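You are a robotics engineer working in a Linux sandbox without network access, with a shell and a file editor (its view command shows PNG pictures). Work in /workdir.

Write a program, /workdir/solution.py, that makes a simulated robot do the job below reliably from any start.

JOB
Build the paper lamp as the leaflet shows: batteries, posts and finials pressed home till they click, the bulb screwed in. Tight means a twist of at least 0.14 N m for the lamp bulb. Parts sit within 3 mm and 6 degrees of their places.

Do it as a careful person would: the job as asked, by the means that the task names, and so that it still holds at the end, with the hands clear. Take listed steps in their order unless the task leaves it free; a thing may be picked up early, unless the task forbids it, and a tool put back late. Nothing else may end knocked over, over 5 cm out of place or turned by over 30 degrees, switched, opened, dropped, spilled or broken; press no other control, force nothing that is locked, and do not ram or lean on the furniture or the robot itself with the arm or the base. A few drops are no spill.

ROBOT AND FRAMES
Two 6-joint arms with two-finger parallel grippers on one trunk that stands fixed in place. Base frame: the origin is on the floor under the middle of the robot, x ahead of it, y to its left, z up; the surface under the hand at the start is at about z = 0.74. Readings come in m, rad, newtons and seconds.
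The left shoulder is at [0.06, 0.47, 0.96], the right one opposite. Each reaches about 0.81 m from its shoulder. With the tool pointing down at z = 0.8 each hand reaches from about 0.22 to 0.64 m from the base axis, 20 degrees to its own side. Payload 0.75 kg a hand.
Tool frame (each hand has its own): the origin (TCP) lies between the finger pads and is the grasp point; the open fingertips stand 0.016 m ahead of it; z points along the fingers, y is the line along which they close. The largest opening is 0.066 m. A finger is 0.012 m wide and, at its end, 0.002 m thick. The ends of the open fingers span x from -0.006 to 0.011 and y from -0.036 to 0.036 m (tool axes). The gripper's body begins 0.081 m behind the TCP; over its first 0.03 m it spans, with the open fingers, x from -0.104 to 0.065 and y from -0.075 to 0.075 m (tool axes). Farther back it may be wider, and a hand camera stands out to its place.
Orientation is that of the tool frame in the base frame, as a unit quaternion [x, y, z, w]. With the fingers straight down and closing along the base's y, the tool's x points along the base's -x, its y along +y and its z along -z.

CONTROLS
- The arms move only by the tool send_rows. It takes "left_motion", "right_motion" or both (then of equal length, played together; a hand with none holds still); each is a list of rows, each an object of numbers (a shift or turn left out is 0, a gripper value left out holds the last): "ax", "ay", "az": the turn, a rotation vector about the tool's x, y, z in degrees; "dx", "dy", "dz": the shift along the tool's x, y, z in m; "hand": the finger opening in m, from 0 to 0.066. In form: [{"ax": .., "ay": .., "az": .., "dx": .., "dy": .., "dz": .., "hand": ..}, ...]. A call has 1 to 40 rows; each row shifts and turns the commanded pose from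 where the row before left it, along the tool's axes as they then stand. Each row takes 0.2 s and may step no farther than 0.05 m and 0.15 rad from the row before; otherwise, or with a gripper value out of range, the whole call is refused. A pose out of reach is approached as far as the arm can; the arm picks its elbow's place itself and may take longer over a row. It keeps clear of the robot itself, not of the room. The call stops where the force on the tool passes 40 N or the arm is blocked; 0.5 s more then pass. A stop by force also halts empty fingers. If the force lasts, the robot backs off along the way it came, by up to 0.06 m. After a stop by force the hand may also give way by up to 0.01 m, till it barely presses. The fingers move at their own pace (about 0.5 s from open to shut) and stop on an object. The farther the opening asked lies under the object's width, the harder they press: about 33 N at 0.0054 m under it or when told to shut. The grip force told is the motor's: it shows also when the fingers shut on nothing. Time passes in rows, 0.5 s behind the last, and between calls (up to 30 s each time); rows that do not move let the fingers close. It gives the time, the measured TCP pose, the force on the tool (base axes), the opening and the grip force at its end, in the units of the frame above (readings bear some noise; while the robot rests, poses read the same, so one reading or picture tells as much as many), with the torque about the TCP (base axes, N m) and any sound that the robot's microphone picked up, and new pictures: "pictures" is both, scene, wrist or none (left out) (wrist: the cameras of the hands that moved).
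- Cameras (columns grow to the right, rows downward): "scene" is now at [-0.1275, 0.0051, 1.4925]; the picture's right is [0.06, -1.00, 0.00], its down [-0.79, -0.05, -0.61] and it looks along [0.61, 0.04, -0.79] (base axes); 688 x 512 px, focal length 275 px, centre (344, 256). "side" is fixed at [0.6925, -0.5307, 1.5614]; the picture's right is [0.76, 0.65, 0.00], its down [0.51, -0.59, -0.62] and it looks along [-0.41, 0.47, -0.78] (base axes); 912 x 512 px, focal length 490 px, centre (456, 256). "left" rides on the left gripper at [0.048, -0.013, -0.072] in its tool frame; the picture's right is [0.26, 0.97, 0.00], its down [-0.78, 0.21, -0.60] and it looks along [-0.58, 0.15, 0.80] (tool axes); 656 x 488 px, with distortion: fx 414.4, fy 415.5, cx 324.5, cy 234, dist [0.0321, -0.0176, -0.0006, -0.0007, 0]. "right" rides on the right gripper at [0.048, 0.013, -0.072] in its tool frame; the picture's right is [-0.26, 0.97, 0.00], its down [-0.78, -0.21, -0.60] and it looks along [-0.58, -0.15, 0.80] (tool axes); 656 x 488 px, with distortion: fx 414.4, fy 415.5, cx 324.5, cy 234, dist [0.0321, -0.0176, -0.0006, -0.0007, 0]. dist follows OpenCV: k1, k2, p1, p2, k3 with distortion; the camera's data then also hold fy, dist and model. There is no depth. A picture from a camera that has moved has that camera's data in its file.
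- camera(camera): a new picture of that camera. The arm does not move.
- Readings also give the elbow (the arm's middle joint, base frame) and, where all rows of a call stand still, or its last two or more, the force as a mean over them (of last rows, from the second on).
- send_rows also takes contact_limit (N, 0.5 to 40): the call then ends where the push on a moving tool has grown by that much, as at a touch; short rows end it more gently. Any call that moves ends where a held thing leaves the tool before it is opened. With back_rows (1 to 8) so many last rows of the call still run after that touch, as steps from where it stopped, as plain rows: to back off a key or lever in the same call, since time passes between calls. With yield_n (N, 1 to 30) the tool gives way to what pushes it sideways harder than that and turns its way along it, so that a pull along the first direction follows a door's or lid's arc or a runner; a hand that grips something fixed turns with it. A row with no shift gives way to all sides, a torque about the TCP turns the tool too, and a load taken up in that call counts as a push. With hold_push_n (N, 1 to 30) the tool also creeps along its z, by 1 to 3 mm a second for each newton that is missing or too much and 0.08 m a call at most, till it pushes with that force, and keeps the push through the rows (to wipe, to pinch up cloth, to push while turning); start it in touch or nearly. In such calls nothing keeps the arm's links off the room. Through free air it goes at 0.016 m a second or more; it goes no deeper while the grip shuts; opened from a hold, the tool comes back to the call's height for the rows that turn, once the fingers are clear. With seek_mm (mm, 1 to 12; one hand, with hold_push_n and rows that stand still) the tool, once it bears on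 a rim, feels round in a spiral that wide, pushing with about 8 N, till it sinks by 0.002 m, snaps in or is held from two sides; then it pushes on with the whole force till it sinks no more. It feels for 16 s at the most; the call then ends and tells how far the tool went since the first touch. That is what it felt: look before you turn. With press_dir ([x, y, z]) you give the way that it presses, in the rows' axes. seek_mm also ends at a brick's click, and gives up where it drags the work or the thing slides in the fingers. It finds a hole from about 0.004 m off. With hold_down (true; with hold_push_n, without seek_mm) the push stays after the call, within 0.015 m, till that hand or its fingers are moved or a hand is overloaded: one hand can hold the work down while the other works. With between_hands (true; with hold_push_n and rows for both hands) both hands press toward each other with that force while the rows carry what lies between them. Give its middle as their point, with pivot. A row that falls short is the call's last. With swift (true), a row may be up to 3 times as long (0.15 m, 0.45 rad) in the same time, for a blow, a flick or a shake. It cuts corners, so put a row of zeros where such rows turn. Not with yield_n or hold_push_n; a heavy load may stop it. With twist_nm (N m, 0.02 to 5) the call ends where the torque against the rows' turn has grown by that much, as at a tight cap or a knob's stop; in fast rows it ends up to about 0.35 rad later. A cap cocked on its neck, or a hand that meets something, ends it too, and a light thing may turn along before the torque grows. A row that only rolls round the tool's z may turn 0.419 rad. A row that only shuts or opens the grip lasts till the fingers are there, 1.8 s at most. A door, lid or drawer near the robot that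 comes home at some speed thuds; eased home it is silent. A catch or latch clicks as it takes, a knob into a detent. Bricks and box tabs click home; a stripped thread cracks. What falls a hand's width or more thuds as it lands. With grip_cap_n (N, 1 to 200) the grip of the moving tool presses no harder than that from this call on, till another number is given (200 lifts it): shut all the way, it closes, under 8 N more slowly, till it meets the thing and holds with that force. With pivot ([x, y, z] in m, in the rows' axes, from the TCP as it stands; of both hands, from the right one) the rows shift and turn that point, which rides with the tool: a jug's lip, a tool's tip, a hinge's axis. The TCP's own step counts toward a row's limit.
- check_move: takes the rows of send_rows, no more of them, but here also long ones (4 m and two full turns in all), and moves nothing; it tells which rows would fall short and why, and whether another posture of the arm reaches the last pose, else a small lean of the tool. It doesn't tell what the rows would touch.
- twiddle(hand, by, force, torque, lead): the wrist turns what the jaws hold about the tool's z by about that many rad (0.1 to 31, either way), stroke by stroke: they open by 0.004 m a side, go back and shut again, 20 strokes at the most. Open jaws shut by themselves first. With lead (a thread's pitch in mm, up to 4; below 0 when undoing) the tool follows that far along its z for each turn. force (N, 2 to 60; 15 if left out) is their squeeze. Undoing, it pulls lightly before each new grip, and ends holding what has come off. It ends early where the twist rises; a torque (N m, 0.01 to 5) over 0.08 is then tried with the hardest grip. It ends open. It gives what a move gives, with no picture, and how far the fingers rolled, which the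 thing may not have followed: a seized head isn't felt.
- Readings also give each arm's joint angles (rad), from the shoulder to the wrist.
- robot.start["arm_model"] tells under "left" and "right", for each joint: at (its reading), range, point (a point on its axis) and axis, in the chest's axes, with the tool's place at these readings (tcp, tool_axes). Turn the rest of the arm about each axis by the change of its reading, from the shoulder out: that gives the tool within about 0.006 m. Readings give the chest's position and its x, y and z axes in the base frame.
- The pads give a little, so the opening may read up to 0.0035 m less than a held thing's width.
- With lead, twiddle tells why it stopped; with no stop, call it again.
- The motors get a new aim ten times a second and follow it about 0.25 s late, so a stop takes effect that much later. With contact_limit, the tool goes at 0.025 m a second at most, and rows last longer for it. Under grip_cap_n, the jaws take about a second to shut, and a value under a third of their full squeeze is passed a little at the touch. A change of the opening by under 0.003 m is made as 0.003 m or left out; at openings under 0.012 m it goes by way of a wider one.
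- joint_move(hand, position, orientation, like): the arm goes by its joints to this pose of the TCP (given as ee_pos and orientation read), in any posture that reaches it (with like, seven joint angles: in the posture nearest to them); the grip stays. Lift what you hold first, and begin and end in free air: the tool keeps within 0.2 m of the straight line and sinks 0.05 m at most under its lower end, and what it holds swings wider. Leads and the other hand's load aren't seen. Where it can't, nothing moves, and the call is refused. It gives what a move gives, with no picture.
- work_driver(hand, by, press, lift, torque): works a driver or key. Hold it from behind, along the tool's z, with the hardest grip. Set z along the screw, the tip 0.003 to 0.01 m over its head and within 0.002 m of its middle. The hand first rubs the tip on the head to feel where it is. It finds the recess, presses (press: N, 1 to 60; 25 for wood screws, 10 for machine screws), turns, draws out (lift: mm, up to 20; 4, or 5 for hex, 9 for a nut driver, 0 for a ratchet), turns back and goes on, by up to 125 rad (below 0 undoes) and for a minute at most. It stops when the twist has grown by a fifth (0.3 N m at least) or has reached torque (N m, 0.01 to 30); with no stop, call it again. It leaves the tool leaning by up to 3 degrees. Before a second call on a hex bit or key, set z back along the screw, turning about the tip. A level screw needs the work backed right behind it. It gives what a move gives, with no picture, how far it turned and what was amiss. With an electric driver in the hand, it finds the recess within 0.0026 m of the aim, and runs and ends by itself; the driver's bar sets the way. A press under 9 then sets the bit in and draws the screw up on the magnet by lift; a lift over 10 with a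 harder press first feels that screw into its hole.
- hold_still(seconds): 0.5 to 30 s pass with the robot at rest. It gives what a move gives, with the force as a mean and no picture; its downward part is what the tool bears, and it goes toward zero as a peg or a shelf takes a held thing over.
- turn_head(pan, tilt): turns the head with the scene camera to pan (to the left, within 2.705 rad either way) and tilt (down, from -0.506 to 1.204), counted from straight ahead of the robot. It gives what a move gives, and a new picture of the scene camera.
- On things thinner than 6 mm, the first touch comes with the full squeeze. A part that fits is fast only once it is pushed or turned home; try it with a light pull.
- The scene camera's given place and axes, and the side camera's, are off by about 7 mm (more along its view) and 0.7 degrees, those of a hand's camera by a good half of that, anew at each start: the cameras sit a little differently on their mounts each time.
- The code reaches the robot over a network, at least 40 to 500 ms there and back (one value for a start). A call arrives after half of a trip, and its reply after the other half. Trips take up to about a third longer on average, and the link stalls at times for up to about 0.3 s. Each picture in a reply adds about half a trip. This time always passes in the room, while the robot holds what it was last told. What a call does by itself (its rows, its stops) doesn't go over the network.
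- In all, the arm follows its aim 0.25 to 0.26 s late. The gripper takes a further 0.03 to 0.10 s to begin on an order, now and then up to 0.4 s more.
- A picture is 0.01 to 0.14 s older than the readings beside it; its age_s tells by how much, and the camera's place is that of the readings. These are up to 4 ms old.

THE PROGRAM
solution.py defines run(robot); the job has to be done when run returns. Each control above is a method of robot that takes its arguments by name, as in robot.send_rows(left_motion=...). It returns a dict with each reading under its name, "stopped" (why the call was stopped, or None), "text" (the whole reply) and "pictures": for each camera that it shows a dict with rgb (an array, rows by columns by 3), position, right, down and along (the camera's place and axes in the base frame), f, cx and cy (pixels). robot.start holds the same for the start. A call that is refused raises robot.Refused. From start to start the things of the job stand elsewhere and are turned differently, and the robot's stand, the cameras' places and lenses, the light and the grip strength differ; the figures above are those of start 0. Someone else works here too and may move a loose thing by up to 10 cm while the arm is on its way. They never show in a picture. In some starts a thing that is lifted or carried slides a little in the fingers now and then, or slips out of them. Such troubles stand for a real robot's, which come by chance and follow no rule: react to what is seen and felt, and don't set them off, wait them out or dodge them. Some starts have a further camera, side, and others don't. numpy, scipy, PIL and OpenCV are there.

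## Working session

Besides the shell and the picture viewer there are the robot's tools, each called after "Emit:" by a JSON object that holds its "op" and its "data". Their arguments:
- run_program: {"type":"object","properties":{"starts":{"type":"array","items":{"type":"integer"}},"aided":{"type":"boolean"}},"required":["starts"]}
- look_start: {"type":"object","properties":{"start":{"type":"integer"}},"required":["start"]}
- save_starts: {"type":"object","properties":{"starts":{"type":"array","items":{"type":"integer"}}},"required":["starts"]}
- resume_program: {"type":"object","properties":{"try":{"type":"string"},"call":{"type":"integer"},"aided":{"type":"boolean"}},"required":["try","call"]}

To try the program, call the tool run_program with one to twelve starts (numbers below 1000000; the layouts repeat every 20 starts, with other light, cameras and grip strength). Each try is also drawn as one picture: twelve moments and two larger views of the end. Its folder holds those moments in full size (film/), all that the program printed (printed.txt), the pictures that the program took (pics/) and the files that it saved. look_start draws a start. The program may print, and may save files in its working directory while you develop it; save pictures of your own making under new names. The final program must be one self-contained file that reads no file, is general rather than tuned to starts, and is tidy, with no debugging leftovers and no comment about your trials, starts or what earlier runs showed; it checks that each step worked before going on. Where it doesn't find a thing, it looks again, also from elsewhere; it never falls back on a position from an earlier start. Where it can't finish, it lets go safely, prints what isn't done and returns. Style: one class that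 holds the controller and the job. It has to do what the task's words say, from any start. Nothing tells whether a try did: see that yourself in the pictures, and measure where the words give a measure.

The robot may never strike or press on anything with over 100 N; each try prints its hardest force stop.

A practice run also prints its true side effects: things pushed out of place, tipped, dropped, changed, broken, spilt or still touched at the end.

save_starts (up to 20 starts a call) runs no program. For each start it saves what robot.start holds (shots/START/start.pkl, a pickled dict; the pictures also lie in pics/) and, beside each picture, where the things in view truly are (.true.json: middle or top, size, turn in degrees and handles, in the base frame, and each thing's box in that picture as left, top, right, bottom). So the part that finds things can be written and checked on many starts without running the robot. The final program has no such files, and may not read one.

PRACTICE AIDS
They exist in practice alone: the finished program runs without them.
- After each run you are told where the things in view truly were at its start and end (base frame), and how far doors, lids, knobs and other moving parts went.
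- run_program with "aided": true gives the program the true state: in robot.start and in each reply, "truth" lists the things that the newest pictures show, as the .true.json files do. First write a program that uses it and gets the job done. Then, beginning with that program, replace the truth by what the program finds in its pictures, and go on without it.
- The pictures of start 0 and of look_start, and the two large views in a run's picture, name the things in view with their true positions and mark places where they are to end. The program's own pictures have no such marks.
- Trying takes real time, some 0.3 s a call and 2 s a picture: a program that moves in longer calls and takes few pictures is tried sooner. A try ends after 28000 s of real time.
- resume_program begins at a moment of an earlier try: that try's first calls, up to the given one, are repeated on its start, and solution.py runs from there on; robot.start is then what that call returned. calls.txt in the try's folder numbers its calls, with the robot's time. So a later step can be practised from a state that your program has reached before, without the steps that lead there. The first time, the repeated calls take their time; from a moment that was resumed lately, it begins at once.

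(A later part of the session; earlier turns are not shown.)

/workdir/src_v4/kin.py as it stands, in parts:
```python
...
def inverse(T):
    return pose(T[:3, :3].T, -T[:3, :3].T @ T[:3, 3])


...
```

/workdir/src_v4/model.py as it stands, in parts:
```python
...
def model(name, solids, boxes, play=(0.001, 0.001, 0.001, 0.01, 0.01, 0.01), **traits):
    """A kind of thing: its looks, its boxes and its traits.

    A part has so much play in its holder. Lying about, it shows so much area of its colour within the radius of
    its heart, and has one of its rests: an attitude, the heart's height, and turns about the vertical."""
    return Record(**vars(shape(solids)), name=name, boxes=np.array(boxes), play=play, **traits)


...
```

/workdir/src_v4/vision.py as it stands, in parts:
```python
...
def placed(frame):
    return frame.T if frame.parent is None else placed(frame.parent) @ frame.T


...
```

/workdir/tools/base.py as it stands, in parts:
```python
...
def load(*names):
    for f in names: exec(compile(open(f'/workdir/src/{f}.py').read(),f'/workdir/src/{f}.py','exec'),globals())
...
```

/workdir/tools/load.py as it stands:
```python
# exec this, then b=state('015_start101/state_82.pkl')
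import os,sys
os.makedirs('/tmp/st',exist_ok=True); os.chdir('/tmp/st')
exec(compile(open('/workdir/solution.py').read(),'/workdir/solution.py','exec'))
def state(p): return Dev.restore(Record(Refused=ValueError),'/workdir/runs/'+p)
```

```bash
cd /workdir; grep -n "guesses" runs/020_start172/dev.txt | head -40 | cut -c1-200; sed -n 1,345p src/vision.py
```

```text
4:[13 14] guesses roof [-0.0272 -0.2129 -0.0001] False [-0. -0.  1.] 436 0.00
5:[13 14] guesses bulb [-0.1416 -0.0076  0.0053] True [ 0.7 -0.6  0.3] 695 0.66 [ 0.7 -0.7  0. ] 685 0.65 [-0. -0.  1.] 472 0.35
6:[13 14] guesses battery [-0.1488 -0.005   0.007 ] True [-0.9 -0.5  0. ] 378 0.83 [ 0.9  0.5 -0. ] 241 0.66 [ 0. -0.  1.] 3 0.00
7:[13 14] guesses battery [-0.0807 -0.0932  0.0071] True [ 0.9 -0.5 -0. ] 400 0.97 [-0.9  0.5  0. ] 137 0.00 [0. 0. 1.] 31 0.00
8:[13 14] guesses finial [-0.0558 -0.3239  0.    ] True [-0.  0.  1.] 591 1.00 [-0.2  1.  -0. ] 561 0.92 [-0. -0. -1.] 406 1.00
9:[13 14] guesses finial [ 0.0527 -0.3855  0.0001] True [ 0. -0.  1.] 578 0.98 [-0.4  0.9 -0. ] 534 0.85 [ 0. -0. -1.] 380 1.00
10:[13 14] guesses finial [-0.0177 -0.2493  0.0088] True [-0.2  1.  -0. ] 529 0.76 [-0. -0.  1.] 460 0.48 [ 0.  0. -1.] 352 0.62
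12:[15 19] guesses roof [-0.0278 -0.2127 -0.0001] True [-0.  0.  1.] 716 0.94
13:[15 19] guesses finial [-0.092  -0.3953  0.0001] True [ 0. -0.  1.] 569 0.96 [ 0.2  1.  -0. ] 533 0.81 [-0. -0. -1.] 384 0.92
749:[805 1249] guesses finial [-0.1027 -0.4114  0.0212] False [ 0. -0. -1.] -282 0.00 [-1. -0.  0.] -317 0.00 [ 1. -0.  0.] -324 0.00
757:[815 1267] guesses finial [-0.0115 -0.3769  0.0001] True [ 0. -0.  1.] 751 0.97 [-1.   0.2  0. ] 602 0.71 [ 0.  0. -1.] 461 0.98
760:[817 1277] guesses finial [ 0.0526 -0.3844  0.0004] True [-0.  0.  1.] 783 0.98 [ 0.  0. -1.] 617 0.65 [-0.7 -0.7 -0. ] 517 0.38
794:[850 1331] guesses finial [-0.056  -0.3236  0.0004] True [-0.  0.  1.] 943 0.97 [-0.4 -0.9  0. ] 592 0.47 [ 0.  0. -1.] 552 0.67
834:[885 1391] guesses finial [-0.0117 -0.3772  0.0005] True [-0.  0.  1.] 913 0.99 [ 0.  0. -1.] 515 0.65 [-0.6 -0.8 -0. ] 478 0.39


# ---------------------------------------------------------------- solid models and their edges in pictures

# Each material's colour beside the mat's (log red/blue, log green excess, log brightness), and how far it strays.
MATERIALS = {
    'any': ((0.43, 0.01, -0.2), (0.4, 0.1, 0.6)),
    'mat': ((0.0, 0.0, 0.0), (0.06, 0.02, 0.3)),
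    'table': ((0.25, 0.06, 0.23), (0.08, 0.05, 0.28)),
    'wood': ((0.74, -0.07, -0.66), (0.26, 0.03, 0.35)),
    'pine': ((0.77, 0.05, -0.55), (0.17, 0.03, 0.38)),
    'hole': ((0.95, -0.08, -1.75), (0.35, 0.07, 0.6)),
    'white': ((0.34, 0.02, 0.3), (0.08, 0.018, 0.3)),
    'paper': ((0.52, 0.04, -0.15), (0.12, 0.03, 0.45)),
    'brass': ((1.15, 0.28, -0.55), (0.45, 0.12, 0.45)),
    'label': ((0.93, 0.2, -0.08), (0.17, 0.06, 0.22)),
    'green': ((-0.03, 0.52, -0.5), (0.13, 0.15, 0.3)),
    'copper': ((1.0, 0.1, -0.5), (0.38, 0.08, 0.45)),
    'steel': ((0.3, 0.01, -0.45), (0.12, 0.03, 0.5)),
    'finger': ((0.29, 0.0, -1.2), (0.12, 0.03, 0.38)),
}
MATERIAL = {name: i for i, name in enumerate(MATERIALS)}
COLOUR, SPREAD = (np.array(part) for part in zip(*MATERIALS.values()))


def loft(rings, material, traced=True, spacing=0.00213):
    """A convex solid through a stack of like polygons, with sample points along its edges."""
    rings = np.asarray(rings, float)
    k, n = rings.shape[:2]
    ahead = np.roll(rings, -1, 1)
    normals = np.cross(ahead[1:] - rings[:-1], rings[1:] - ahead[:-1]).reshape(-1, 3)
    anchors = ((rings[:-1] + rings[1:] + ahead[:-1] + ahead[1:]) / 4).reshape(-1, 3)
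    caps = [np.cross(rings[j] - rings[j].mean(0), ahead[j] - rings[j].mean(0)).sum(0) for j in (0, -1)]
    normals, anchors = np.vstack([normals, caps]), np.vstack([anchors, rings[[0, -1]].mean(1)])
    normals *= np.sign(((anchors - rings.mean((0, 1))) * normals).sum(1))[:, None]
    normals /= np.linalg.norm(normals, axis=1)[:, None]
    planes = np.c_[normals, -(normals * anchors).sum(1)]
    sides = np.arange((k - 1) * n).reshape(k - 1, n)
    stack = np.vstack([np.full(n, sides.size), sides, np.full(n, sides.size + 1)])
    first = np.r_[np.roll(sides, 1, 1).ravel(), stack[:-1].ravel()]
    second = np.r_[sides.ravel(), stack[1:].ravel()]
    start = np.vstack([rings[:-1].reshape(-1, 3), rings.reshape(-1, 3)])
    span = np.vstack([rings[1:].reshape(-1, 3), ahead.reshape(-1, 3)]) - start
    length = np.linalg.norm(span, axis=1)
    count = np.ceil(length / spacing).astype(int) * traced
    edge = np.repeat(np.arange(len(count)), count)
    part = (np.arange(len(edge)) - (np.cumsum(count) - count)[edge] + 0.5) / count[edge]
    return Record(planes=planes, corners=rings.reshape(-1, 3), material=MATERIAL[material],
                  points=start[edge] + part[:, None] * span[edge], steps=span[edge] / count[edge, None],
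                  faces=np.stack([planes[first[edge]], planes[second[edge]]], 1))


def rectangle(x0, x1, y0, y1, z):
    return [(x0, y0, z), (x1, y0, z), (x1, y1, z), (x0, y1, z)]


def block(x, y, sx, sy, z0, z1, material, **options):
    return loft([rectangle(x - sx / 2, x + sx / 2, y - sy / 2, y + sy / 2, z) for z in (z0, z1)], material, **options)


def lathe(x, y, profile, material, sides=24, **options):
    """A convex solid of revolution from (radius, height) pairs."""
    turn = np.arange(sides) * 2 * np.pi / sides
    grow = 2 / (1 + np.cos(np.pi / sides))
    return loft([np.c_[x + grow * r * np.cos(turn), y + grow * r * np.sin(turn), np.full(sides, z)]
                 for r, z in profile], material, **options)


def shape(solids):
    faces = np.concatenate([s.faces for s in solids])
    return Record(solids=solids, points=np.concatenate([s.points for s in solids]), faces=faces,
                  steps=np.concatenate([s.steps for s in solids]),
                  crease=(faces[:, 0, :3] * faces[:, 1, :3]).sum(1) < 0.8)


def node(T=None, parent=None, model=None):
    """A frame that rides on another, and the rigid thing that it carries."""
    return Record(T=np.eye(4) if T is None else T, parent=parent, model=model, slot=None)


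def placed(frame):
    return frame.T if frame.parent is None else placed(frame.parent) @ frame.T


def among(thing, things):
    return any(thing is other for other in things)


def rides_on(frame, carrier):
    return frame is not None and (frame is carrier or rides_on(frame.parent, carrier))


def make_view(picture, camera):
    """A picture freed of distortion, with the frame of its camera."""
    rgb = picture['rgb'].astype(np.float32)
    K = np.array([[picture['f'], 0, picture['cx']], [0, picture.get('fy', picture['f']), picture['cy']], [0, 0, 1]])
    K[:2, 2] -= 0.5
    if 'dist' in picture:
        maps = cv2.initUndistortRectifyMap(K, np.asarray(picture['dist'], float), None, K, rgb.shape[1::-1], cv2.CV_32FC1)
        rgb = cv2.remap(rgb, *maps, cv2.INTER_CUBIC, borderMode=cv2.BORDER_REPLICATE).clip(0, 255)
    r, g, b = np.log(cv2.GaussianBlur(rgb, (0, 0), 0.9) + 6).transpose(2, 0, 1)
    return Record(rgb=rgb, tone=np.dstack([r - b, g - (r + b) / 2, (r + g + b) / 3]), camera=camera,
                  f=K.diagonal()[:2].copy(), centre=K[:2, 2], size=np.array(rgb.shape[1::-1]))


def pixels(view, points):
    """Pixel places of points that are given in the camera's frame."""
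    return points[..., :2] / np.maximum(points[..., 2:], 1e-4) * view.f + view.centre


def cast(view, bodies, uv):
    """Depth, material, face normal and body number of what the model shows at these pixels."""
    rays = np.c_[(uv - view.centre) / view.f, np.ones(len(uv))]
    depth, material = np.full(len(uv), 9.0), np.zeros(len(uv), int)
    normal, owner = np.zeros((len(uv), 3)), np.full(len(uv), -1)
    to_camera = inverse(placed(view.camera))
    u, v = uv[:, 0].copy(), uv[:, 1].copy()
    for number, body in enumerate(bodies):
        T = to_camera @ placed(body)
        for solid in body.model.solids:
            corners = apply(T, solid.corners)
            if corners[:, 2].max() < 0.005:
                continue
            if corners[:, 2].min() < 0.005:
                near = np.arange(len(uv))
            else:
                outline = pixels(view, corners)
                low, high = outline.min(0), outline.max(0)
                if (high < 0).any() or (low > view.size).any():
                    continue
                near = np.flatnonzero((u >= low[0]) & (u <= high[0]) & (v >= low[1]) & (v <= high[1]))
            if not len(near):
                continue
            n = solid.planes[:, :3] @ T[:3, :3].T
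            slope = rays[near] @ n.T
            reach = (n @ T[:3, 3] - solid.planes[:, 3]) / np.where(np.abs(slope) < 1e-12, 1e-12, slope)
            entries = np.where(slope < 0, reach, -9.0)
            face = entries.argmax(1)
            entry = entries[np.arange(len(near)), face]
            hit = (entry < np.where(slope < 0, 9.0, reach).min(1)) & (entry > 0) & (entry < depth[near])
            near = near[hit]
            depth[near], material[near], normal[near], owner[near] = entry[hit], solid.material, n[face[hit]], number
    return depth, material, normal, owner


def edges(view, bodies, traced):
    """The edges of the traced bodies that the view should show, with the material on either side."""
    to_camera = inverse(placed(view.camera))
    found = [[np.zeros((0, *size), kind) for size, kind in (((), int), ((3,), float), ((3,), float), ((2,), float), ((2,), float))]]
    for number, body in enumerate(bodies):
        if not among(body, traced):
            continue
        T, model = to_camera @ placed(body), body.model
        front = model.faces @ np.r_[inverse(T)[:3, 3], 1] > 0
        index = np.flatnonzero((front[:, 0] != front[:, 1]) | (front[:, 0] & model.crease))
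        points = apply(T, model.points[index])
        uv = pixels(view, points)
        along = pixels(view, points + model.steps[index] @ T[:3, :3].T) - uv
        keep = (points[:, 2] > 0.02) & (uv > 5).all(1) & (uv < view.size - 6).all(1) & (np.hypot(*along.T) > 0.25)
        found.append([a[keep] for a in (np.full(len(index), number), model.points[index], points, uv, along)])
    body, local, points, uv, along = (np.concatenate(part) for part in zip(*found))
    length = np.hypot(*along.T)
    normal = np.c_[-along[:, 1], along[:, 0]] / length[:, None]
    shifts = (0, 1.5, -1.5, 3.5, -3.5)
    depth, material, face, owner = (a.reshape(len(shifts), len(uv), *a.shape[1:]) for a in
                                    cast(view, bodies, np.vstack([uv + s * normal for s in shifts])))
    z = points[:, 2]
    bend = (face[1] * face[2]).sum(1) < 0.75
    differs = material[1] != material[2]
    hidden = (owner[1:] != body) & (depth[1:] < z - 0.012)
    keep = (depth[0] > z - 0.0008) & ~hidden.any(0) & (differs | bend | (np.abs(depth[1] - depth[2]) > 0.008))
    keep &= (owner[1] == body) | (owner[2] == body)
    wide = (material[3] == material[1]) & (material[4] == material[2])
    weight = np.minimum(length / 4, 1.0) * np.where(differs, 1.0, 0.4) * np.where(wide, 1.0, 0.5)
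    gap = COLOUR[material[1]] - COLOUR[material[2]]
    probe = gap / (SPREAD[material[1]] ** 2 + SPREAD[material[2]] ** 2)
    probe /= np.maximum((probe * gap).sum(1), 1e-9)[:, None]
    blind = (material[1:3] == MATERIAL['any']).any(0)
    return Record(view=view, bodies=bodies, body=body[keep], local=local[keep], normal=normal[keep],
                  weight=weight[keep], probe=probe[keep], differs=differs[keep], blind=blind[keep])


def project(seen, free):
    """Where the edge points fall in the picture, and how they move with each free frame."""
    view = seen.view
    world = np.zeros((len(seen.body), 3))
    for number in np.unique(seen.body):
        world[seen.body == number] = apply(placed(seen.bodies[number]), seen.local[seen.body == number])
    C = placed(view.camera)
    points = apply(inverse(C), world)
    z = np.maximum(points[:, 2], 1e-3)
    lens = (C[:3, :2].T[None] - (points[:, :2] / z[:, None])[:, :, None] * C[:3, 2]) * (view.f / z[:, None])[:, :, None]
    J = np.zeros((len(z), 2, 6 * len(free)))
    for k, frame in enumerate(free):
        sign = np.array([rides_on(b, frame) for b in seen.bodies], float)[seen.body] - rides_on(view.camera, frame)
        F = placed(frame)
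        J[:, :, 6 * k:6 * k + 3] = lens @ F[:3, :3]
        J[:, :, 6 * k + 3:6 * k + 6] = np.cross((world - F[:3, 3])[:, None], lens) @ F[:3, :3]
        J[:, :, 6 * k:6 * k + 6] *= sign[:, None, None]
    return pixels(view, points), J


def sample(image, uv):
    """The image at any array of pixel places."""
    flat = uv.reshape(-1, 2).astype(np.float32)
    rows = np.pad(flat, ((0, -len(flat) % 1024), (0, 0))).reshape(-1, 1024, 2)
    if not len(flat):
        return np.zeros(uv.shape[:-1] + image.shape[2:], np.float32)
    values = cv2.remap(image, rows, None, cv2.INTER_LINEAR, borderMode=cv2.BORDER_REPLICATE)
    return values.reshape(-1, *image.shape[2:])[:len(flat)].reshape(uv.shape[:-1] + image.shape[2:])


def contrast(tone, uv, seen, pick, reach):
    """How much of the expected change of colour is there across the picked edges at these places, up to 1."""
    change = sample(tone, uv + reach * seen.normal[pick]) - sample(tone, uv - reach * seen.normal[pick])
    expected = (change * seen.probe[pick]).sum(-1)
    return np.clip(np.where(seen.blind[pick], 0.7 * np.abs(expected).clip(0, 0.8), expected), -0.3, 0.8) / 0.8


def match(seen, uv, reach):
    """For each edge point the offsets along its normal of the three best edges nearby, and their merit."""
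    t = np.arange(-reach - 2.5, reach + 2.6, 0.5)
    line = uv[:, None] + t[None, :, None] * seen.normal[:, None]
    side = np.c_[seen.normal[:, 1], -seen.normal[:, 0]][:, None] * 1.2
    rgb = sum(sample(seen.view.rgb, line + k * side) for k in (-1, 0, 1)) / 3
    tone = sample(seen.view.tone, line)
    slope = np.linalg.norm(rgb[:, 3:] + rgb[:, 2:-1] - rgb[:, 1:-2] - rgb[:, :-3], axis=2)
    slope = (slope[:, 1:] + slope[:, :-1])[:, 2:-2] / 4
    level = rgb[:, 4:-4].mean(2)
    agree = ((tone[:, 8:] - tone[:, :-8]) * seen.probe[:, None]).sum(2)
    merit = np.clip((slope - 2.5) / (0.1 * level + 5), 0, 1)
    merit *= np.where(seen.differs[:, None], np.clip((agree - 0.08) / 0.35, 0.6 * seen.blind[:, None], 1), 0.8)
    before, here, after = slope[:, :-2], slope[:, 1:-1], slope[:, 2:]
    merit = merit[:, 1:-1] * ((here > before) & (here >= after))
    merit *= np.sqrt(np.minimum(here / (0.6 * (here * (merit > 0)).max(1, keepdims=True) + 1e-6), 1))
    place = t[5:-5] + 0.25 * (before - after) / np.minimum(before - 2 * here + after, -1e-6)
    best = np.argsort(-merit, 1)[:, :3]
    return np.take_along_axis(np.where(merit > 0, place, 0), best, 1), np.take_along_axis(merit, best, 1)


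def search(sights, free, covariance, rng):
    """Moves the free frames to the best match of colour edges within their uncertainty."""
    parts = []
    for seen in sights:
        pick = np.flatnonzero(seen.differs)
        uv, J = project(seen, free)
        pick = pick[np.abs(J[pick]).sum((1, 2)) > 0]
        if len(pick):
            pick = rng.choice(pick, min(len(pick), 350), replace=False, p=seen.weight[pick] / seen.weight[pick].sum())
            parts.append((seen, pick, uv[pick], J[pick]))
    if not parts:
        return
    root = np.linalg.cholesky(covariance)
    moves = np.concatenate([J @ root for *_, J in parts])
    strength, axes = np.linalg.eigh(np.einsum('nia,nib->ab', moves, moves) / len(moves))
    size = np.sqrt(np.maximum(strength, 1e-9))
    best, width = np.zeros((1, len(size))), np.ones(len(size)) * 1.3
    for blur in (9.0, 5.0, 3.0, 2.0, 1.5):
        if blur > 2 and size.max() < 0.8 * blur:
            continue
        trials = np.vstack([best, best[rng.integers(len(best), size=500)] + rng.normal(size=(500, len(size))) * width])
        score = -0.003 * (trials ** 2).sum(1)
        for seen, pick, uv, J in parts:
            tone = cv2.GaussianBlur(seen.view.tone, (0, 0), blur / 2)
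            places = uv + (trials @ (J @ root @ axes).reshape(-1, len(size)).T).reshape(len(trials), -1, 2)
            score += contrast(tone, places, seen, pick, blur).sum(1) / len(moves)
        best, width = trials[np.argsort(-score)[:6]], np.minimum(0.6 * blur / size, 0.5)
    step = root @ axes @ best[0]
    for k, frame in enumerate(free):
        frame.T = frame.T @ nudge(step[6 * k:6 * k + 6])


def fit(scenes, free, start, covariance, reaches=(6, 4, 2.5)):
    """Fits the free frames to the pictures. Each scene is (view, bodies in it, bodies whose edges count)."""
    prior = np.linalg.inv(covariance)
    for turn, reach in enumerate(reaches):
        if turn != 1:
            sights = [edges(*scene) for scene in scenes]
        rows, places, merits, weights = [], [], [], []
        for seen in sights:
            uv, J = project(seen, free)
            place, merit = match(seen, uv, reach)
            rows.append(np.einsum('ni,nia->na', seen.normal, J))
            places.append(place), merits.append(merit), weights.append(seen.weight)
        A, place, merit, weight = (np.concatenate(part) for part in (rows, places, merits, weights))
        drift = np.concatenate([offset(T, frame.T) for T, frame in zip(start, free)])
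        step, every = np.zeros(len(drift)), np.arange(len(A))
        for scale in np.geomspace(reach * 0.6, max(reach * 0.25, 0.7), 8):
            error = place - (A @ step)[:, None]
            trust = merit / (1 + (error / scale) ** 2) ** 2
            choice = trust.argmax(1)
            w = weight * trust[every, choice] * 0.25
            information = (A.T * w) @ A + prior
            step = np.linalg.solve(information, (A.T * w) @ place[every, choice] - prior @ drift)
        for k, frame in enumerate(free):
            frame.T = frame.T @ nudge(step[6 * k:6 * k + 6])
    miss = place[every, choice] - A @ step
    good = merit[every, choice] * (np.abs(miss) < 1.3)
    for seen, part in zip(sights, np.split(np.c_[miss, good], np.cumsum([len(s.body) for s in sights])[:-1])):
        seen.miss, seen.good = part.T
    return Record(sights=sights, covariance=np.linalg.inv(information))


def support(result, bodies=None):
    """The share of these bodies' colour edges that the pictures bear out, and the amount of such edges."""
    total = found = 0.0
    for seen in result.sights:
        chosen = np.array([bodies is None or among(body, bodies) for body in seen.bodies])[seen.body]
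        weight = seen.weight * chosen * seen.differs
        total, found = total + weight.sum(), found + weight @ seen.good
    return found / max(total, 1e-9), total


def unlikeness(view, uv):
    """How badly the colour at these pixels suits each material."""
    strays = (sample(view.tone, uv)[..., None, :] - view.balance - COLOUR) / SPREAD
    return (strays ** 2).sum(-1) / 2 + np.log(SPREAD).sum(1)


def surround(view, bodies, spot, radius):
    """The pixels round a spot, with what the model shows there so far."""
    middle = apply(inverse(placed(view.camera)), spot)
    steps = np.linspace(-1, 1, 56) * radius / middle[2] * view.f[0] * np.linalg.norm(middle) / middle[2]
    uv = pixels(view, middle) + np.stack(np.meshgrid(steps, steps), -1).reshape(-1, 2)
    depth, material, _, _ = cast(view, bodies, uv)
    depth[(uv < 0).any(1) | (uv > view.size - 1).any(1)] = 0
    cost = unlikeness(view, uv)
    cost = np.minimum(cost - cost.min(1, keepdims=True), 4) / 4
    return Record(view=view, uv=uv, depth=depth, cost=cost, plain=cost[np.arange(len(uv)), material])


def explains(patch, body):
    """How many pixels of a patch a further body explains, less those against it; how many show it; how many could."""
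    depth, material, _, owner = cast(patch.view, [body], patch.uv)
    shown = np.flatnonzero(depth < patch.depth)
    return (patch.plain[shown] - patch.cost[shown, material[shown]]).sum(), len(shown), (owner == 0).sum()


def climb(merit, x, steps):
    """The best place near x by a search along the axes with shrinking steps."""
    best = merit(x)
    for scale in (1, 1, 1, 0.5, 0.5, 0.25):
        for step in np.diag(steps * scale)[steps > 0]:
            best, x = max([(best, x)] + [(merit(y), y) for y in (x + step, x - step)], key=lambda pair: pair[0])
    return x
```

```bash
cd /workdir; grep -n "guesses\|TAKE finial\|DONE\|SETBACK\|STEP" runs/020_start174/dev.txt | grep -v "no finial is" | cut -c1-200 | tail -n 95; cat > /tmp/a.py <<'E'
exec(open('tools/load.py').read())
b=state('020_start174/state_3160.pkl')
for p in b.parts:
    if not p.done: print(p.model.name,placed(p)[:3,3],placed(p)[:3,2],p.loose,p.astray)
print(inverse(b.stand)[:3,3])
E
python3 /tmp/a.py
```

```text
4:[13 16] guesses battery [-0.2145  0.0849  0.0068] True [0.8 0.6 0. ] 340 0.99 [-0.8 -0.6 -0. ] 230 0.84 [-0.  0.  1.] 43 0.00
5:[13 16] guesses battery [-0.1055  0.0085  0.0071] True [-0.9 -0.5  0. ] 404 0.90 [0.9 0.5 0. ] 187 0.56 [ 0. -0.  1.] -12 0.00
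6:[13 16] guesses finial [-0.0598 -0.4005  0.    ] True [0. 0. 1.] 612 0.95 [-0.3  1.  -0. ] 526 0.74 [-0. -0. -1.] 421 0.96
7:[13 16] guesses finial [-0.0768 -0.3172 -0.0001] True [-0.  0.  1.] 614 1.00 [-0.1  1.  -0. ] 543 0.82 [ 0. -0. -1.] 412 0.95
8:[13 16] guesses finial [-0.0637 -0.243  -0.    ] True [0. 0. 1.] 647 1.00 [-0.2  1.  -0. ] 624 0.96 [-0. -0. -1.] 447 0.99
9:[13 16] guesses finial [ 0.0541 -0.3083  0.0088] True [-0.4  0.9 -0. ] 538 0.67 [-0.  0.  1.] 502 0.48 [ 0. -0. -1.] 389 0.66
13:[19 32] guesses bulb [-0.1867 -0.0262  0.0198] True [-0.1 -1.   0. ] 730 0.74 [-0.1 -0.9  0.3] 713 0.70 [0. 0. 1.] 492 0.42
23:[42 73] guesses roof [ 0.0375 -0.2664  0.0001] True [-0.  0.  1.] 1326 0.95
50:[73 146] STEP lay_down left -1.359 
64:[93 191] STEP put_in left 1.922 0
101:[122 230] DONE battery
112:[133 259] STEP lay_down left -1.704 
125:[154 310] STEP put_in left 1.638 0
199:[218 387] DONE battery
213:[228 416] STEP lay_down left -0.8701 
230:[246 460] STEP put_in left 2.071 0
395:[531 974] SETBACK the bulb does not get tight
548:[792 1416] SETBACK the bulb does not get tight
698:[1056 1864] SETBACK the bulb does not get tight
849:[1321 2314] SETBACK the bulb does not get tight
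1002:[1588 2766] SETBACK the bulb does not get tight
1155:[1851 3213] SETBACK the bulb does not get tight
1308:[2119 3667] SETBACK the bulb does not get tight
1457:[2395 4128] SETBACK the bulb does not get tight
1463:[2401 4142] SETBACK a straight way is out of reach
1479:[2426 4186] DONE bulb
1491:[2438 4215] STEP put_in left 1.299 0
1521:[2466 4263] DONE post
1526:[2471 4283] SETBACK the post is not where it was
1539:[2484 4319] STEP put_in left 2.059 0
1564:[2510 4360] DONE post
1576:[2521 4388] STEP put_in left 2.038 0
1606:[2547 4430] DONE post
1618:[2558 4458] STEP put_in left 2.103 0
1645:[2582 4501] DONE post
1647:[2582 4501] SETBACK no panel is within reach
1651:[2586 4531] SETBACK the panel is not where it was
1665:[2601 4571] STEP put_in left -0.5951 0.022
1710:[2639 4630] DONE panel
1722:[2649 4662] STEP pass_over right -1.582 
1734:[2668 4703] STEP put_in left 1.92 0
1782:[2709 4763] DONE panel
1797:[2720 4796] STEP put_in right 0.4924 0.011
1844:[2760 4860] DONE panel
1856:[2771 4890] STEP put_in right 0.6218 0
1905:[2812 4952] DONE panel
1917:[2824 4982] STEP put_in left 2.118 0
1942:[2846 5014] DONE frame
1944:[2846 5014] TAKE finial [-0.0603 -0.3998  0.0005] right z [-0.0514  0.1919 -0.9801] at [-0.0001  0.0002  0.0105] lay_down 0.000302
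1946:[2849 5038] guesses finial [-0.0601 -0.4002  0.0007] True [-0.  0.  1.] 761 0.88 [ 0. -1.  0.] 496 0.35 [-0.  0. -1.] 466 0.87
1955:[2858 5049] STEP lay_down right -1.054 
1960:[2866 5067] TAKE finial [-0.2145 -0.0694  0.0005] left z [ 0.2397 -0.4152 -0.8776] at [ 0.0002 -0.0004  0.0106] put_in 3.817
1962:[2869 5087] guesses finial [-0.2139 -0.0684  0.0001] True [0. 0. 1.] 678 0.86 [ 0.2  1.  -0. ] 553 0.57 [-0. -0. -1.] 484 0.84
1970:[2878 5099] STEP put_in left 1.71 0
1997:[2902 5135] DONE finial
1999:[2902 5135] TAKE finial [-0.0639 -0.2424  0.0002] right z [ 0.      0.7174 -0.6967] at [0.     0.0007 0.0108] put_in 3.647
2001:[2905 5148] guesses finial [-0.0639 -0.2428  0.0003] True [-0.  0.  1.] 963 0.97 [-0.2 -1.  -0. ] 598 0.41 [ 0.  0. -1.] 549 0.66
2010:[2913 5158] STEP put_in right 1.616 0
2042:[2940 5194] DONE finial
2044:[2940 5194] TAKE finial [-0.0772 -0.3169  0.0004] right z [-0.2027  0.7566 -0.6216] at [-0.0002  0.0008  0.0109] put_in 2.994
2046:[2943 5205] guesses finial [-0.0668 -0.2847  0.0089] False [ 0. -1. -0.] 9 0.00 [ 0. -0.  1.] -22 0.00 [-0.  0. -1.] -31 0.00
2047:[2943 5205] SETBACK the finial is not where it was
2053:[2951 5218] guesses finial [-0.1114 -0.4441 -0.0042] False [0. 0. 1.] 89 0.00 [0.2 1.  0. ] 83 0.00 [-0. -0. -1.] 61 0.00
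2055:[2953 5221] guesses finial [-0.1171 -0.4577  0.005 ] True [0.5 0.9 0. ] 540 0.83 [-0. -0. -1.] 485 0.93 [-0. -0.  1.] 422 0.87
2056:[2953 5221] TAKE finial [-0.1171 -0.4577  0.005 ] right z [ 0.9636  0.     -0.2675] at [0.001  0.     0.0112] put_in 3.902
2058:[2955 5226] guesses finial [-0.1118 -0.4504 -0.0039] True [-0.  0.  1.] 465 1.00 [ 0.  0. -1.] 438 0.89 [-0.4  0.9 -0. ] 233 0.21
2059:[2955 5226] SETBACK the finial lies another way round than it seemed
2061:[2955 5226] TAKE finial [-0.1118 -0.4504 -0.0039] right z [-0.5539  0.5539 -0.6216] at [-0.0006  0.0006  0.0109] put_in 3.803
2063:[2957 5234] guesses finial [-0.1155 -0.4462  0.0051] False [ 0.6 -0.8 -0. ] 383 0.42 [-0.  0.  1.] 362 0.32 [ 0. -0. -1.] 348 0.46
2073:[2964 5243] STEP put_in right 1.498 0
2165:[3035 5333] SETBACK the finial does not go in
2168:[3035 5333] STEP put_in right -2.321 0
2258:[3096 5408] SETBACK the finial does not go in
2261:[3096 5408] STEP lay_down right -0.2752 
2271:[3105 5436] TAKE finial [-0.2163  0.0792  0.0005] left z [-0.     -0.6442 -0.7648] at [-0.     -0.0006  0.0107] put_in 5.411
2273:[3108 5451] guesses finial [-0.2153  0.08    0.0214] True [-0. -0. -1.] 960 0.88 [ 0. -0.  1.] 744 0.55 [0.6 0.8 0. ] 693 0.58
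2274:[3108 5451] SETBACK the finial lies another way round than it seemed
2276:[3108 5451] TAKE finial [-0.2153  0.08    0.0214] left z [ 0.3729 -0.6458  0.6663] at [ 0.0004 -0.0006  0.0122] lay_down 0.4021
2278:[3111 5468] guesses finial [-0.216   0.0786  0.0213] True [ 0.  0. -1.] 903 0.91 [-0.4 -0.9 -0. ] 618 0.54 [-0. -0.  1.] 523 0.56
2287:[3119 5478] STEP lay_down left -0.5467 
2292:[3127 5494] TAKE finial [-0.1906  0.144   0.0089] left z [ 0.3587 -0.6212 -0.6967] at [ 0.0004 -0.0006  0.0108] put_in 5.031
2294:[3130 5505] guesses finial [-0.1915  0.1431  0.0095] True [-0.9 -0.4 -0. ] 633 0.77 [ 0.9  0.4 -0. ] 377 0.77 [ 0. -0.  1.] 315 0.18
2303:[3137 5514] STEP put_in left 2.583 0
2331:[3160 5554] DONE finial
2358:[3160 5554] SETBACK finial 4 could not be put in
base [-0.0134 -0.0015  0.0005] [-0.0018  0.0006  1.    ] False False
finial [ 0.0539 -0.3088  0.0094] [-0.3857  0.9226 -0.0015] True False
roof [ 0.0371 -0.2669  0.0002] [-0.0008  0.0022  1.    ] True False
[0.5587 0.0621 0.7465]
```

```bash
cd /workdir; nproc; grep "stroke\|misfit bulb" runs/020_start174/dev.txt | head -n 75 | cut -c1-200; grep "stroke\|misfit bulb\|DONE bulb" runs/020_start174/dev.txt | tail -n 16 | cut -c1-200
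```

```text
2
[251 472] misfit bulb [-0.9  1.1 34.2] [-2. -1. -4.]
[254 475] misfit bulb [-0.9 -0.5 21.1] [-5.  2. -4.]
[257 479] misfit bulb [ 0.3 -0.1  8.6] [  4. -12.  -1.]
[257 479] misfit bulb [ 0.3 -0.1  8.6] [  4. -12.  -1.]
[257 479] misfit bulb [ 0.3 -0.1  8.6] [  4. -12.  -1.]
[260 485] misfit bulb [-1.   0.6  7. ] [ 5. -8.  1.]
[260 485] misfit bulb [-1.   0.6  7. ] [ 5. -8.  1.]
[260 485] misfit bulb [-1.   0.6  7. ] [ 5. -8.  1.]
[267 504] misfit bulb [ 0.3 -0.1  8.2] [-2. -2. -0.]
[268 508] stroke 15 0.1388 [-18.2, 8.9, 7.0] [-0.05 -0.41  0.28] 0.0386 q2 0.5845 base [-0.0007 -0.0004] 0.3669
[274 518] misfit bulb [ 0.4 -0.1  7.5] [-2. -4.  0.]
[275 523] stroke 15 0.126 [-23.1, 12.8, 8.0] [-0.08 -0.48  0.29] 0.0386 q2 0.5939 base [-0.0007 -0.0004] 0.3678
[283 536] misfit bulb [ 0.5 -0.1  6.6] [-2. -6.  0.]
[284 541] stroke 15 0.1414 [-23.0, 13.4, 7.4] [-0.12 -0.39  0.28] 0.0386 q2 0.607 base [-0.0007 -0.0003] 0.3672
[290 551] misfit bulb [ 0.5 -0.1  5.8] [-3. -7.  0.]
[291 556] stroke 15 -0.07427 [8.9, -4.5, 12.4] [ 0.18  0.12 -0.13] 0.0384 q2 0.6229 base [-0.0009 -0.0001] 0.3665
[299 568] misfit bulb [ 0.6 -0.1  4.9] [-3. -8.  1.]
[300 573] stroke 15 0.1256 [-21.1, 11.8, 7.1] [-0.28 -0.41  0.28] 0.0386 q2 0.5803 base [-0.0007  0.0007] 0.361
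[308 585] misfit bulb [ 0.6 -0.1  4. ] [-3. -9.  1.]
[309 590] stroke 15 0.1934 [-24.1, 14.7, 8.9] [-0.21 -0.18  0.28] 0.0386 q2 0.5845 base [-0.0007  0.0013] 0.3607
[317 602] misfit bulb [ 0.7 -0.1  3.1] [ -3. -10.   1.]
[318 607] stroke 15 0.1701 [-23.6, 13.3, 9.0] [-0.01 -0.28  0.27] 0.0386 q2 0.5818 base [-0.0009  0.0015] 0.3603
[324 617] misfit bulb [ 0.7 -0.1  2.1] [ -3. -11.   1.]
[325 622] stroke 15 0.08903 [-22.8, 14.0, 8.6] [-0.12 -0.55  0.27] 0.0384 q2 0.5964 base [-0.0009  0.0015] 0.3604
[333 634] misfit bulb [ 0.7 -0.1  1.3] [ -3. -12.   1.]
[334 639] stroke 15 0.107 [-23.1, 12.7, 6.4] [-0.39 -0.42  0.27] 0.0386 q2 0.5946 base [-0.0008  0.0018] 0.3578
[341 650] misfit bulb [ 0.7 -0.1  0.4] [ -3. -13.   1.]
[342 654] stroke 8 0.06674 [-14.8, 11.4, 8.2] [-0.04 -0.51  0.19] 0.0386 q2 0.9703 base [-0.0007  0.0016] 0.3582
[348 663] misfit bulb [ 0.8 -0.1  0. ] [ -2. -14.   1.]
[349 666] stroke 8 0.246 [-12.8, 9.7, 8.9] [-0.13 -0.39  0.34] 0.0386 q2 0.9744 base [-0.0009  0.0018] 0.358
[355 675] misfit bulb [ 0.8 -0.1 -0.1] [ -2. -14.   1.]
[356 678] stroke 8 0.2808 [-17.3, 14.9, 9.5] [-0.28 -0.2   0.3 ] 0.0386 q2 0.9747 base [-0.0009  0.0017] 0.3573
[362 687] misfit bulb [ 0.8 -0.1 -0.1] [ -2. -15.   1.]
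[363 690] stroke 8 0.2302 [-13.6, 10.9, 8.5] [-0.12 -0.37  0.32] 0.0386 q2 0.9715 base [-0.0009  0.0017] 0.3571
[369 698] misfit bulb [ 0.8 -0.1 -0.1] [ -2. -15.   1.]
[370 702] stroke 8 0.2334 [-15.1, 12.0, 8.6] [-0.17 -0.36  0.31] 0.0386 q2 0.9728 base [-0.0008  0.0017] 0.3568
[376 710] misfit bulb [ 0.9 -0.1 -0.1] [ -2. -15.   1.]
[377 714] stroke 8 0.2791 [-13.5, 11.0, 8.3] [-0.14 -0.37  0.37] 0.0386 q2 0.9695 base [-0.0008  0.0017] 0.3565
[383 722] misfit bulb [ 0.9 -0.1 -0.1] [ -2. -16.   1.]
[384 726] stroke 8 0.2201 [-13.4, 10.9, 8.4] [-0.08 -0.42  0.33] 0.0386 q2 0.974 base [-0.0008  0.0016] 0.3559
[390 734] misfit bulb [ 0.9 -0.1 -0.1] [ -2. -16.   1.]
[391 737] stroke 8 0.2182 [-13.5, 11.6, 8.9] [-0.13 -0.31  0.29] 0.0386 q2 0.9748 base [-0.0008  0.0017] 0.355
[397 746] misfit bulb [ 0.9 -0.1 -0.1] [ -2. -16.   1.]
[398 750] stroke 8 0.2231 [-18.0, 13.3, 10.9] [-0.16 -0.27  0.28] 0.0386 q2 0.9796 base [-0.0008  0.0015] 0.3552
[404 758] misfit bulb [ 0.9 -0.1 -0.1] [ -2. -17.   1.]
[405 762] stroke 8 0.2736 [-10.6, 8.2, 7.7] [-0.09 -0.43  0.39] 0.0386 q2 0.9841 base [-0.0008  0.0016] 0.3542
[411 770] misfit bulb [ 0.9 -0.1 -0.1] [ -2. -17.   1.]
[412 774] stroke 8 0.2321 [-16.6, 13.2, 9.1] [-0.17 -0.32  0.3 ] 0.0386 q2 0.9816 base [-0.0009  0.0016] 0.3535
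[418 782] misfit bulb [ 0.9 -0.1 -0.1] [ -2. -17.   1.]
[419 786] stroke 8 0.181 [-14.9, 12.4, 9.6] [-0.15 -0.41  0.27] 0.0386 q2 0.9803 base [-0.001   0.0017] 0.3526
[425 794] misfit bulb [ 0.9 -0.1 -0.1] [ -2. -17.   1.]
[426 797] stroke 8 0.199 [-14.0, 11.1, 7.9] [-0.08 -0.39  0.3 ] 0.0386 q2 0.9818 base [-0.001   0.0018] 0.352
[433 807] misfit bulb [ 1.  -0.1 -0.1] [ -2. -17.   1.]
[434 810] stroke 8 0.1928 [-16.2, 14.8, 10.3] [-0.15 -0.36  0.27] 0.0386 q2 0.9756 base [-0.001   0.0017] 0.3515
[440 819] misfit bulb [ 1.  -0.1 -0.1] [ -2. -17.   1.]
[441 822] stroke 8 0.2054 [-13.7, 11.7, 8.7] [-0.1  -0.42  0.31] 0.0386 q2 0.9771 base [-0.001   0.0017] 0.3509
[447 830] misfit bulb [ 1.  -0.1 -0.1] [ -2. -18.   1.]
[448 834] stroke 8 0.2357 [-14.9, 12.7, 8.2] [-0.17 -0.39  0.32] 0.0386 q2 0.9824 base [-0.001   0.0016] 0.351
[454 842] misfit bulb [ 1.  -0.1 -0.1] [ -2. -18.   1.]
[455 846] stroke 8 0.199 [-16.2, 14.0, 9.8] [-0.08 -0.27  0.27] 0.0386 q2 0.9827 base [-0.0011  0.0016] 0.35
[461 855] misfit bulb [ 1.  -0.1 -0.1] [ -2. -18.   1.]
[462 858] stroke 8 0.1962 [-17.8, 13.7, 11.3] [-0.16 -0.27  0.25] 0.0386 q2 0.9819 base [-0.0009  0.0017] 0.35
[468 866] misfit bulb [ 1.  -0.1 -0.1] [ -2. -18.   1.]
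[469 870] stroke 8 0.24 [-11.7, 10.1, 8.6] [-0.07 -0.4   0.35] 0.0386 q2 0.9804 base [-0.001   0.0016] 0.3493
[475 879] misfit bulb [ 1.  -0.1 -0.1] [ -2. -18.   1.]
[476 882] stroke 8 0.2408 [-16.5, 13.3, 10.1] [-0.2  -0.35  0.31] 0.0386 q2 0.976 base [-0.0009  0.0014] 0.3493
[482 891] misfit bulb [ 1.  -0.1 -0.1] [ -2. -18.   1.]
[483 894] stroke 8 0.2274 [-10.2, 8.1, 8.3] [-0.05 -0.36  0.33] 0.0386 q2 0.9777 base [-0.0009  0.0014] 0.3489
[489 903] misfit bulb [ 1.  -0.1 -0.1] [ -2. -18.   1.]
[490 906] stroke 8 0.1533 [-16.0, 12.8, 8.8] [-0.09 -0.4   0.25] 0.0386 q2 0.9846 base [-0.0009  0.0014] 0.3477
[496 915] misfit bulb [ 1.  -0.1 -0.2] [ -2. -18.   1.]
[497 918] stroke 8 0.2246 [-14.0, 11.9, 7.3] [-0.09 -0.45  0.34] 0.0386 q2 0.9794 base [-0.001   0.0016] 0.3479
[503 927] misfit bulb [ 1.  -0.1 -0.1] [ -2. -18.   1.]
[504 930] stroke 8 0.2205 [-17.5, 14.1, 9.9] [-0.18 -0.26  0.27] 0.0386 q2 0.9815 base [-0.001   0.0017] 0.3472
[510 939] misfit bulb [ 1.  -0.1 -0.2] [ -2. -19.   1.]
[2374 4092] misfit bulb [ 1.1 -0.   0.3] [  1. -23.  -2.]
[2375 4096] stroke 8 0.3333 [-15.1, 10.2, 5.4] [-0.11 -0.45  0.46] 0.0386 q2 1.082 base [-0.0137 -0.0032] -0.0344
[2381 4104] misfit bulb [ 1.1 -0.   0.3] [  1. -23.  -2.]
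[2382 4108] stroke 8 0.4315 [-15.4, 10.0, 6.0] [-0.24 -0.31  0.52] 0.0386 q2 1.084 base [-0.0137 -0.0032] -0.03449
[2389 4120] stroke 8 0.3362 [-14.5, 11.8, 6.2] [-0.14 -0.41  0.45] 0.0386 q2 1.085 base [-0.0138 -0.0032] -0.03642
[2398 4132] misfit bulb [ 1.1 -0.   0.2] [  1. -24.  -2.]
[2398 4132] misfit bulb [ 1.1 -0.   0.2] [  1. -24.  -2.]
[2398 4132] misfit bulb [ 1.1 -0.   0.2] [  1. -24.  -2.]
[2401 4142] misfit bulb [ 0.  -0.   0.2] [0. 0. 0.]
[2401 4142] misfit bulb [ 0.  -0.   0.2] [0. 0. 0.]
[2401 4142] misfit bulb [ 0.  -0.   0.2] [0. 0. 0.]
[2409 4161] misfit bulb [0.2 0.1 0.1] [ 1.  3. -0.]
[2410 4164] stroke 4 0.6178 [8.3, -11.6, -0.2] [-0.12 -0.2   0.79] 0.0386 q2 1.369 base [-0.0142 -0.0024] -0.03938
[2419 4177] stroke 4 0.5414 [9.7, -11.8, 0.6] [-0.1  -0.27  0.72] 0.0384 q2 1.37 base [-0.0142 -0.003 ] -0.04041
[2423 4181] misfit bulb [0.3 0.1 0.1] [ 1.  0. -0.]
[2426 4186] DONE bulb
```

```bash
cd /workdir; for d in runs/020_start* runs/017_start*; do echo -n "$d: "; grep " stroke " $d/dev.txt | head -40 | awk '{printf "%s/%.2f ", $4, $5}'; echo; done
```

```text
runs/020_start140: 15/0.15 15/0.15 15/0.09 15/0.12 15/0.12 15/0.13 15/0.15 15/0.14 15/0.07 15/0.07 8/0.11 8/0.43 8/0.42 
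runs/020_start145: 15/0.08 15/0.09 15/0.09 15/0.10 15/0.15 15/0.12 15/0.08 15/0.05 15/0.09 15/0.57 8/0.26 15/0.58 8/0.28 
runs/020_start147: 18/0.11 18/0.16 18/0.16 18/0.15 18/0.14 18/0.18 18/0.19 18/0.64 8/0.43 
runs/020_start148: 15/0.09 15/0.07 15/0.03 15/0.16 15/0.11 15/0.08 15/0.08 15/0.12 15/0.11 8/0.01 8/0.34 8/0.33 
runs/020_start149: 15/0.07 15/0.09 15/0.05 15/0.10 15/-0.05 15/0.10 15/0.08 15/0.07 15/0.01 8/0.11 8/0.35 8/0.36 
runs/020_start151: 15/0.11 15/0.13 15/0.09 15/0.10 15/0.04 15/0.07 15/0.05 15/0.12 15/0.05 8/0.11 15/0.46 8/0.26 15/0.50 8/0.31 
runs/020_start153: 17/0.08 17/0.07 17/0.15 17/0.12 17/0.06 17/0.13 17/0.12 17/0.09 8/0.33 8/0.27 
runs/020_start158: 14/0.13 14/0.09 14/0.09 14/0.07 14/0.12 14/0.14 14/0.11 14/0.13 14/0.08 14/0.12 8/0.42 8/0.40 
runs/020_start172: 12/0.04 12/0.03 12/0.08 12/0.10 12/0.05 12/0.11 12/0.07 12/0.13 12/0.10 12/0.05 12/-0.02 12/0.17 12/0.42 8/0.42 8/0.41 8/0.28 8/0.36 8/0.39 8/0.43 8/0.39 8/0.44 8/0.44 8/0.39 8/0.43 8/0.39 8/0.37 8/0.40 8/0.43 8/0.43 8/0.40 
runs/020_start174: 15/0.14 15/0.13 15/0.14 15/-0.07 15/0.13 15/0.19 15/0.17 15/0.09 15/0.11 8/0.07 8/0.25 8/0.28 8/0.23 8/0.23 8/0.28 8/0.22 8/0.22 8/0.22 8/0.27 8/0.23 8/0.18 8/0.20 8/0.19 8/0.21 8/0.24 8/0.20 8/0.20 8/0.24 8/0.24 8/0.23 8/0.15 8/0.22 8/0.22 8/0.23 8/0.25 8/0.23 8/0.25 8/0.25 8/0.29 8/0.27 
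runs/020_start197: 9/0.01 9/0.03 9/0.06 9/0.03 9/0.03 9/0.02 9/0.11 9/0.03 9/0.07 9/0.10 9/0.07 9/0.00 9/0.01 9/0.02 9/0.05 9/0.05 8/0.44 8/0.49 
runs/017_start101: 18/0.09 18/0.13 18/0.13 18/0.18 18/0.10 18/0.07 18/0.10 18/0.44 18/0.28 
runs/017_start122: 14/0.10 14/0.07 14/0.09 14/0.11 14/0.10 14/0.05 14/0.09 14/0.06 14/0.12 15/0.16 9/0.48 9/0.41 
runs/017_start123: 12/0.14 12/0.18 12/0.16 12/0.20 12/0.19 12/0.13 12/0.24 13/0.19 13/0.15 13/0.19 13/0.12 13/0.52 13/0.11 4/0.24 4/0.19 4/0.23 16/0.58 16/0.62 
runs/017_start124: 18/0.14 18/0.12 18/0.11 18/0.10 18/0.10 18/0.15 18/0.13 18/0.51 18/0.41 
runs/017_start126: 18/0.07 18/0.09 18/0.04 18/0.13 18/0.08 18/0.12 18/0.05 18/0.56 18/0.35 
runs/017_start130: 17/0.11 17/0.21 17/0.16 17/0.08 17/0.14 17/0.13 17/0.11 17/0.13 17/0.50 17/0.32 
runs/017_start132: 14/0.17 14/0.16 14/0.23 14/0.23 14/0.11 13/0.09 13/0.08 13/0.12 13/0.07 13/0.14 11/0.31 11/0.42 11/0.38 
runs/017_start135: 18/0.05 18/0.13 18/0.09 18/0.13 18/0.13 18/0.09 18/0.05 18/0.55 18/0.32 
runs/017_start137: 7/0.08 7/0.10 7/0.11 7/0.07 7/0.07 7/0.08 7/0.07 7/0.07 7/0.11 7/0.06 7/0.06 7/0.10 7/0.11 7/0.07 7/0.14 7/0.11 7/0.07 7/0.09 7/0.08 7/0.02 7/0.04 7/0.18 7/0.36 7/0.36 
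runs/017_start139: 18/0.12 18/0.12 18/0.16 18/0.13 18/0.14 18/0.17 18/0.14 18/0.47 18/0.28 18/0.38 18/0.27 18/0.23 18/0.44 18/0.46 
```

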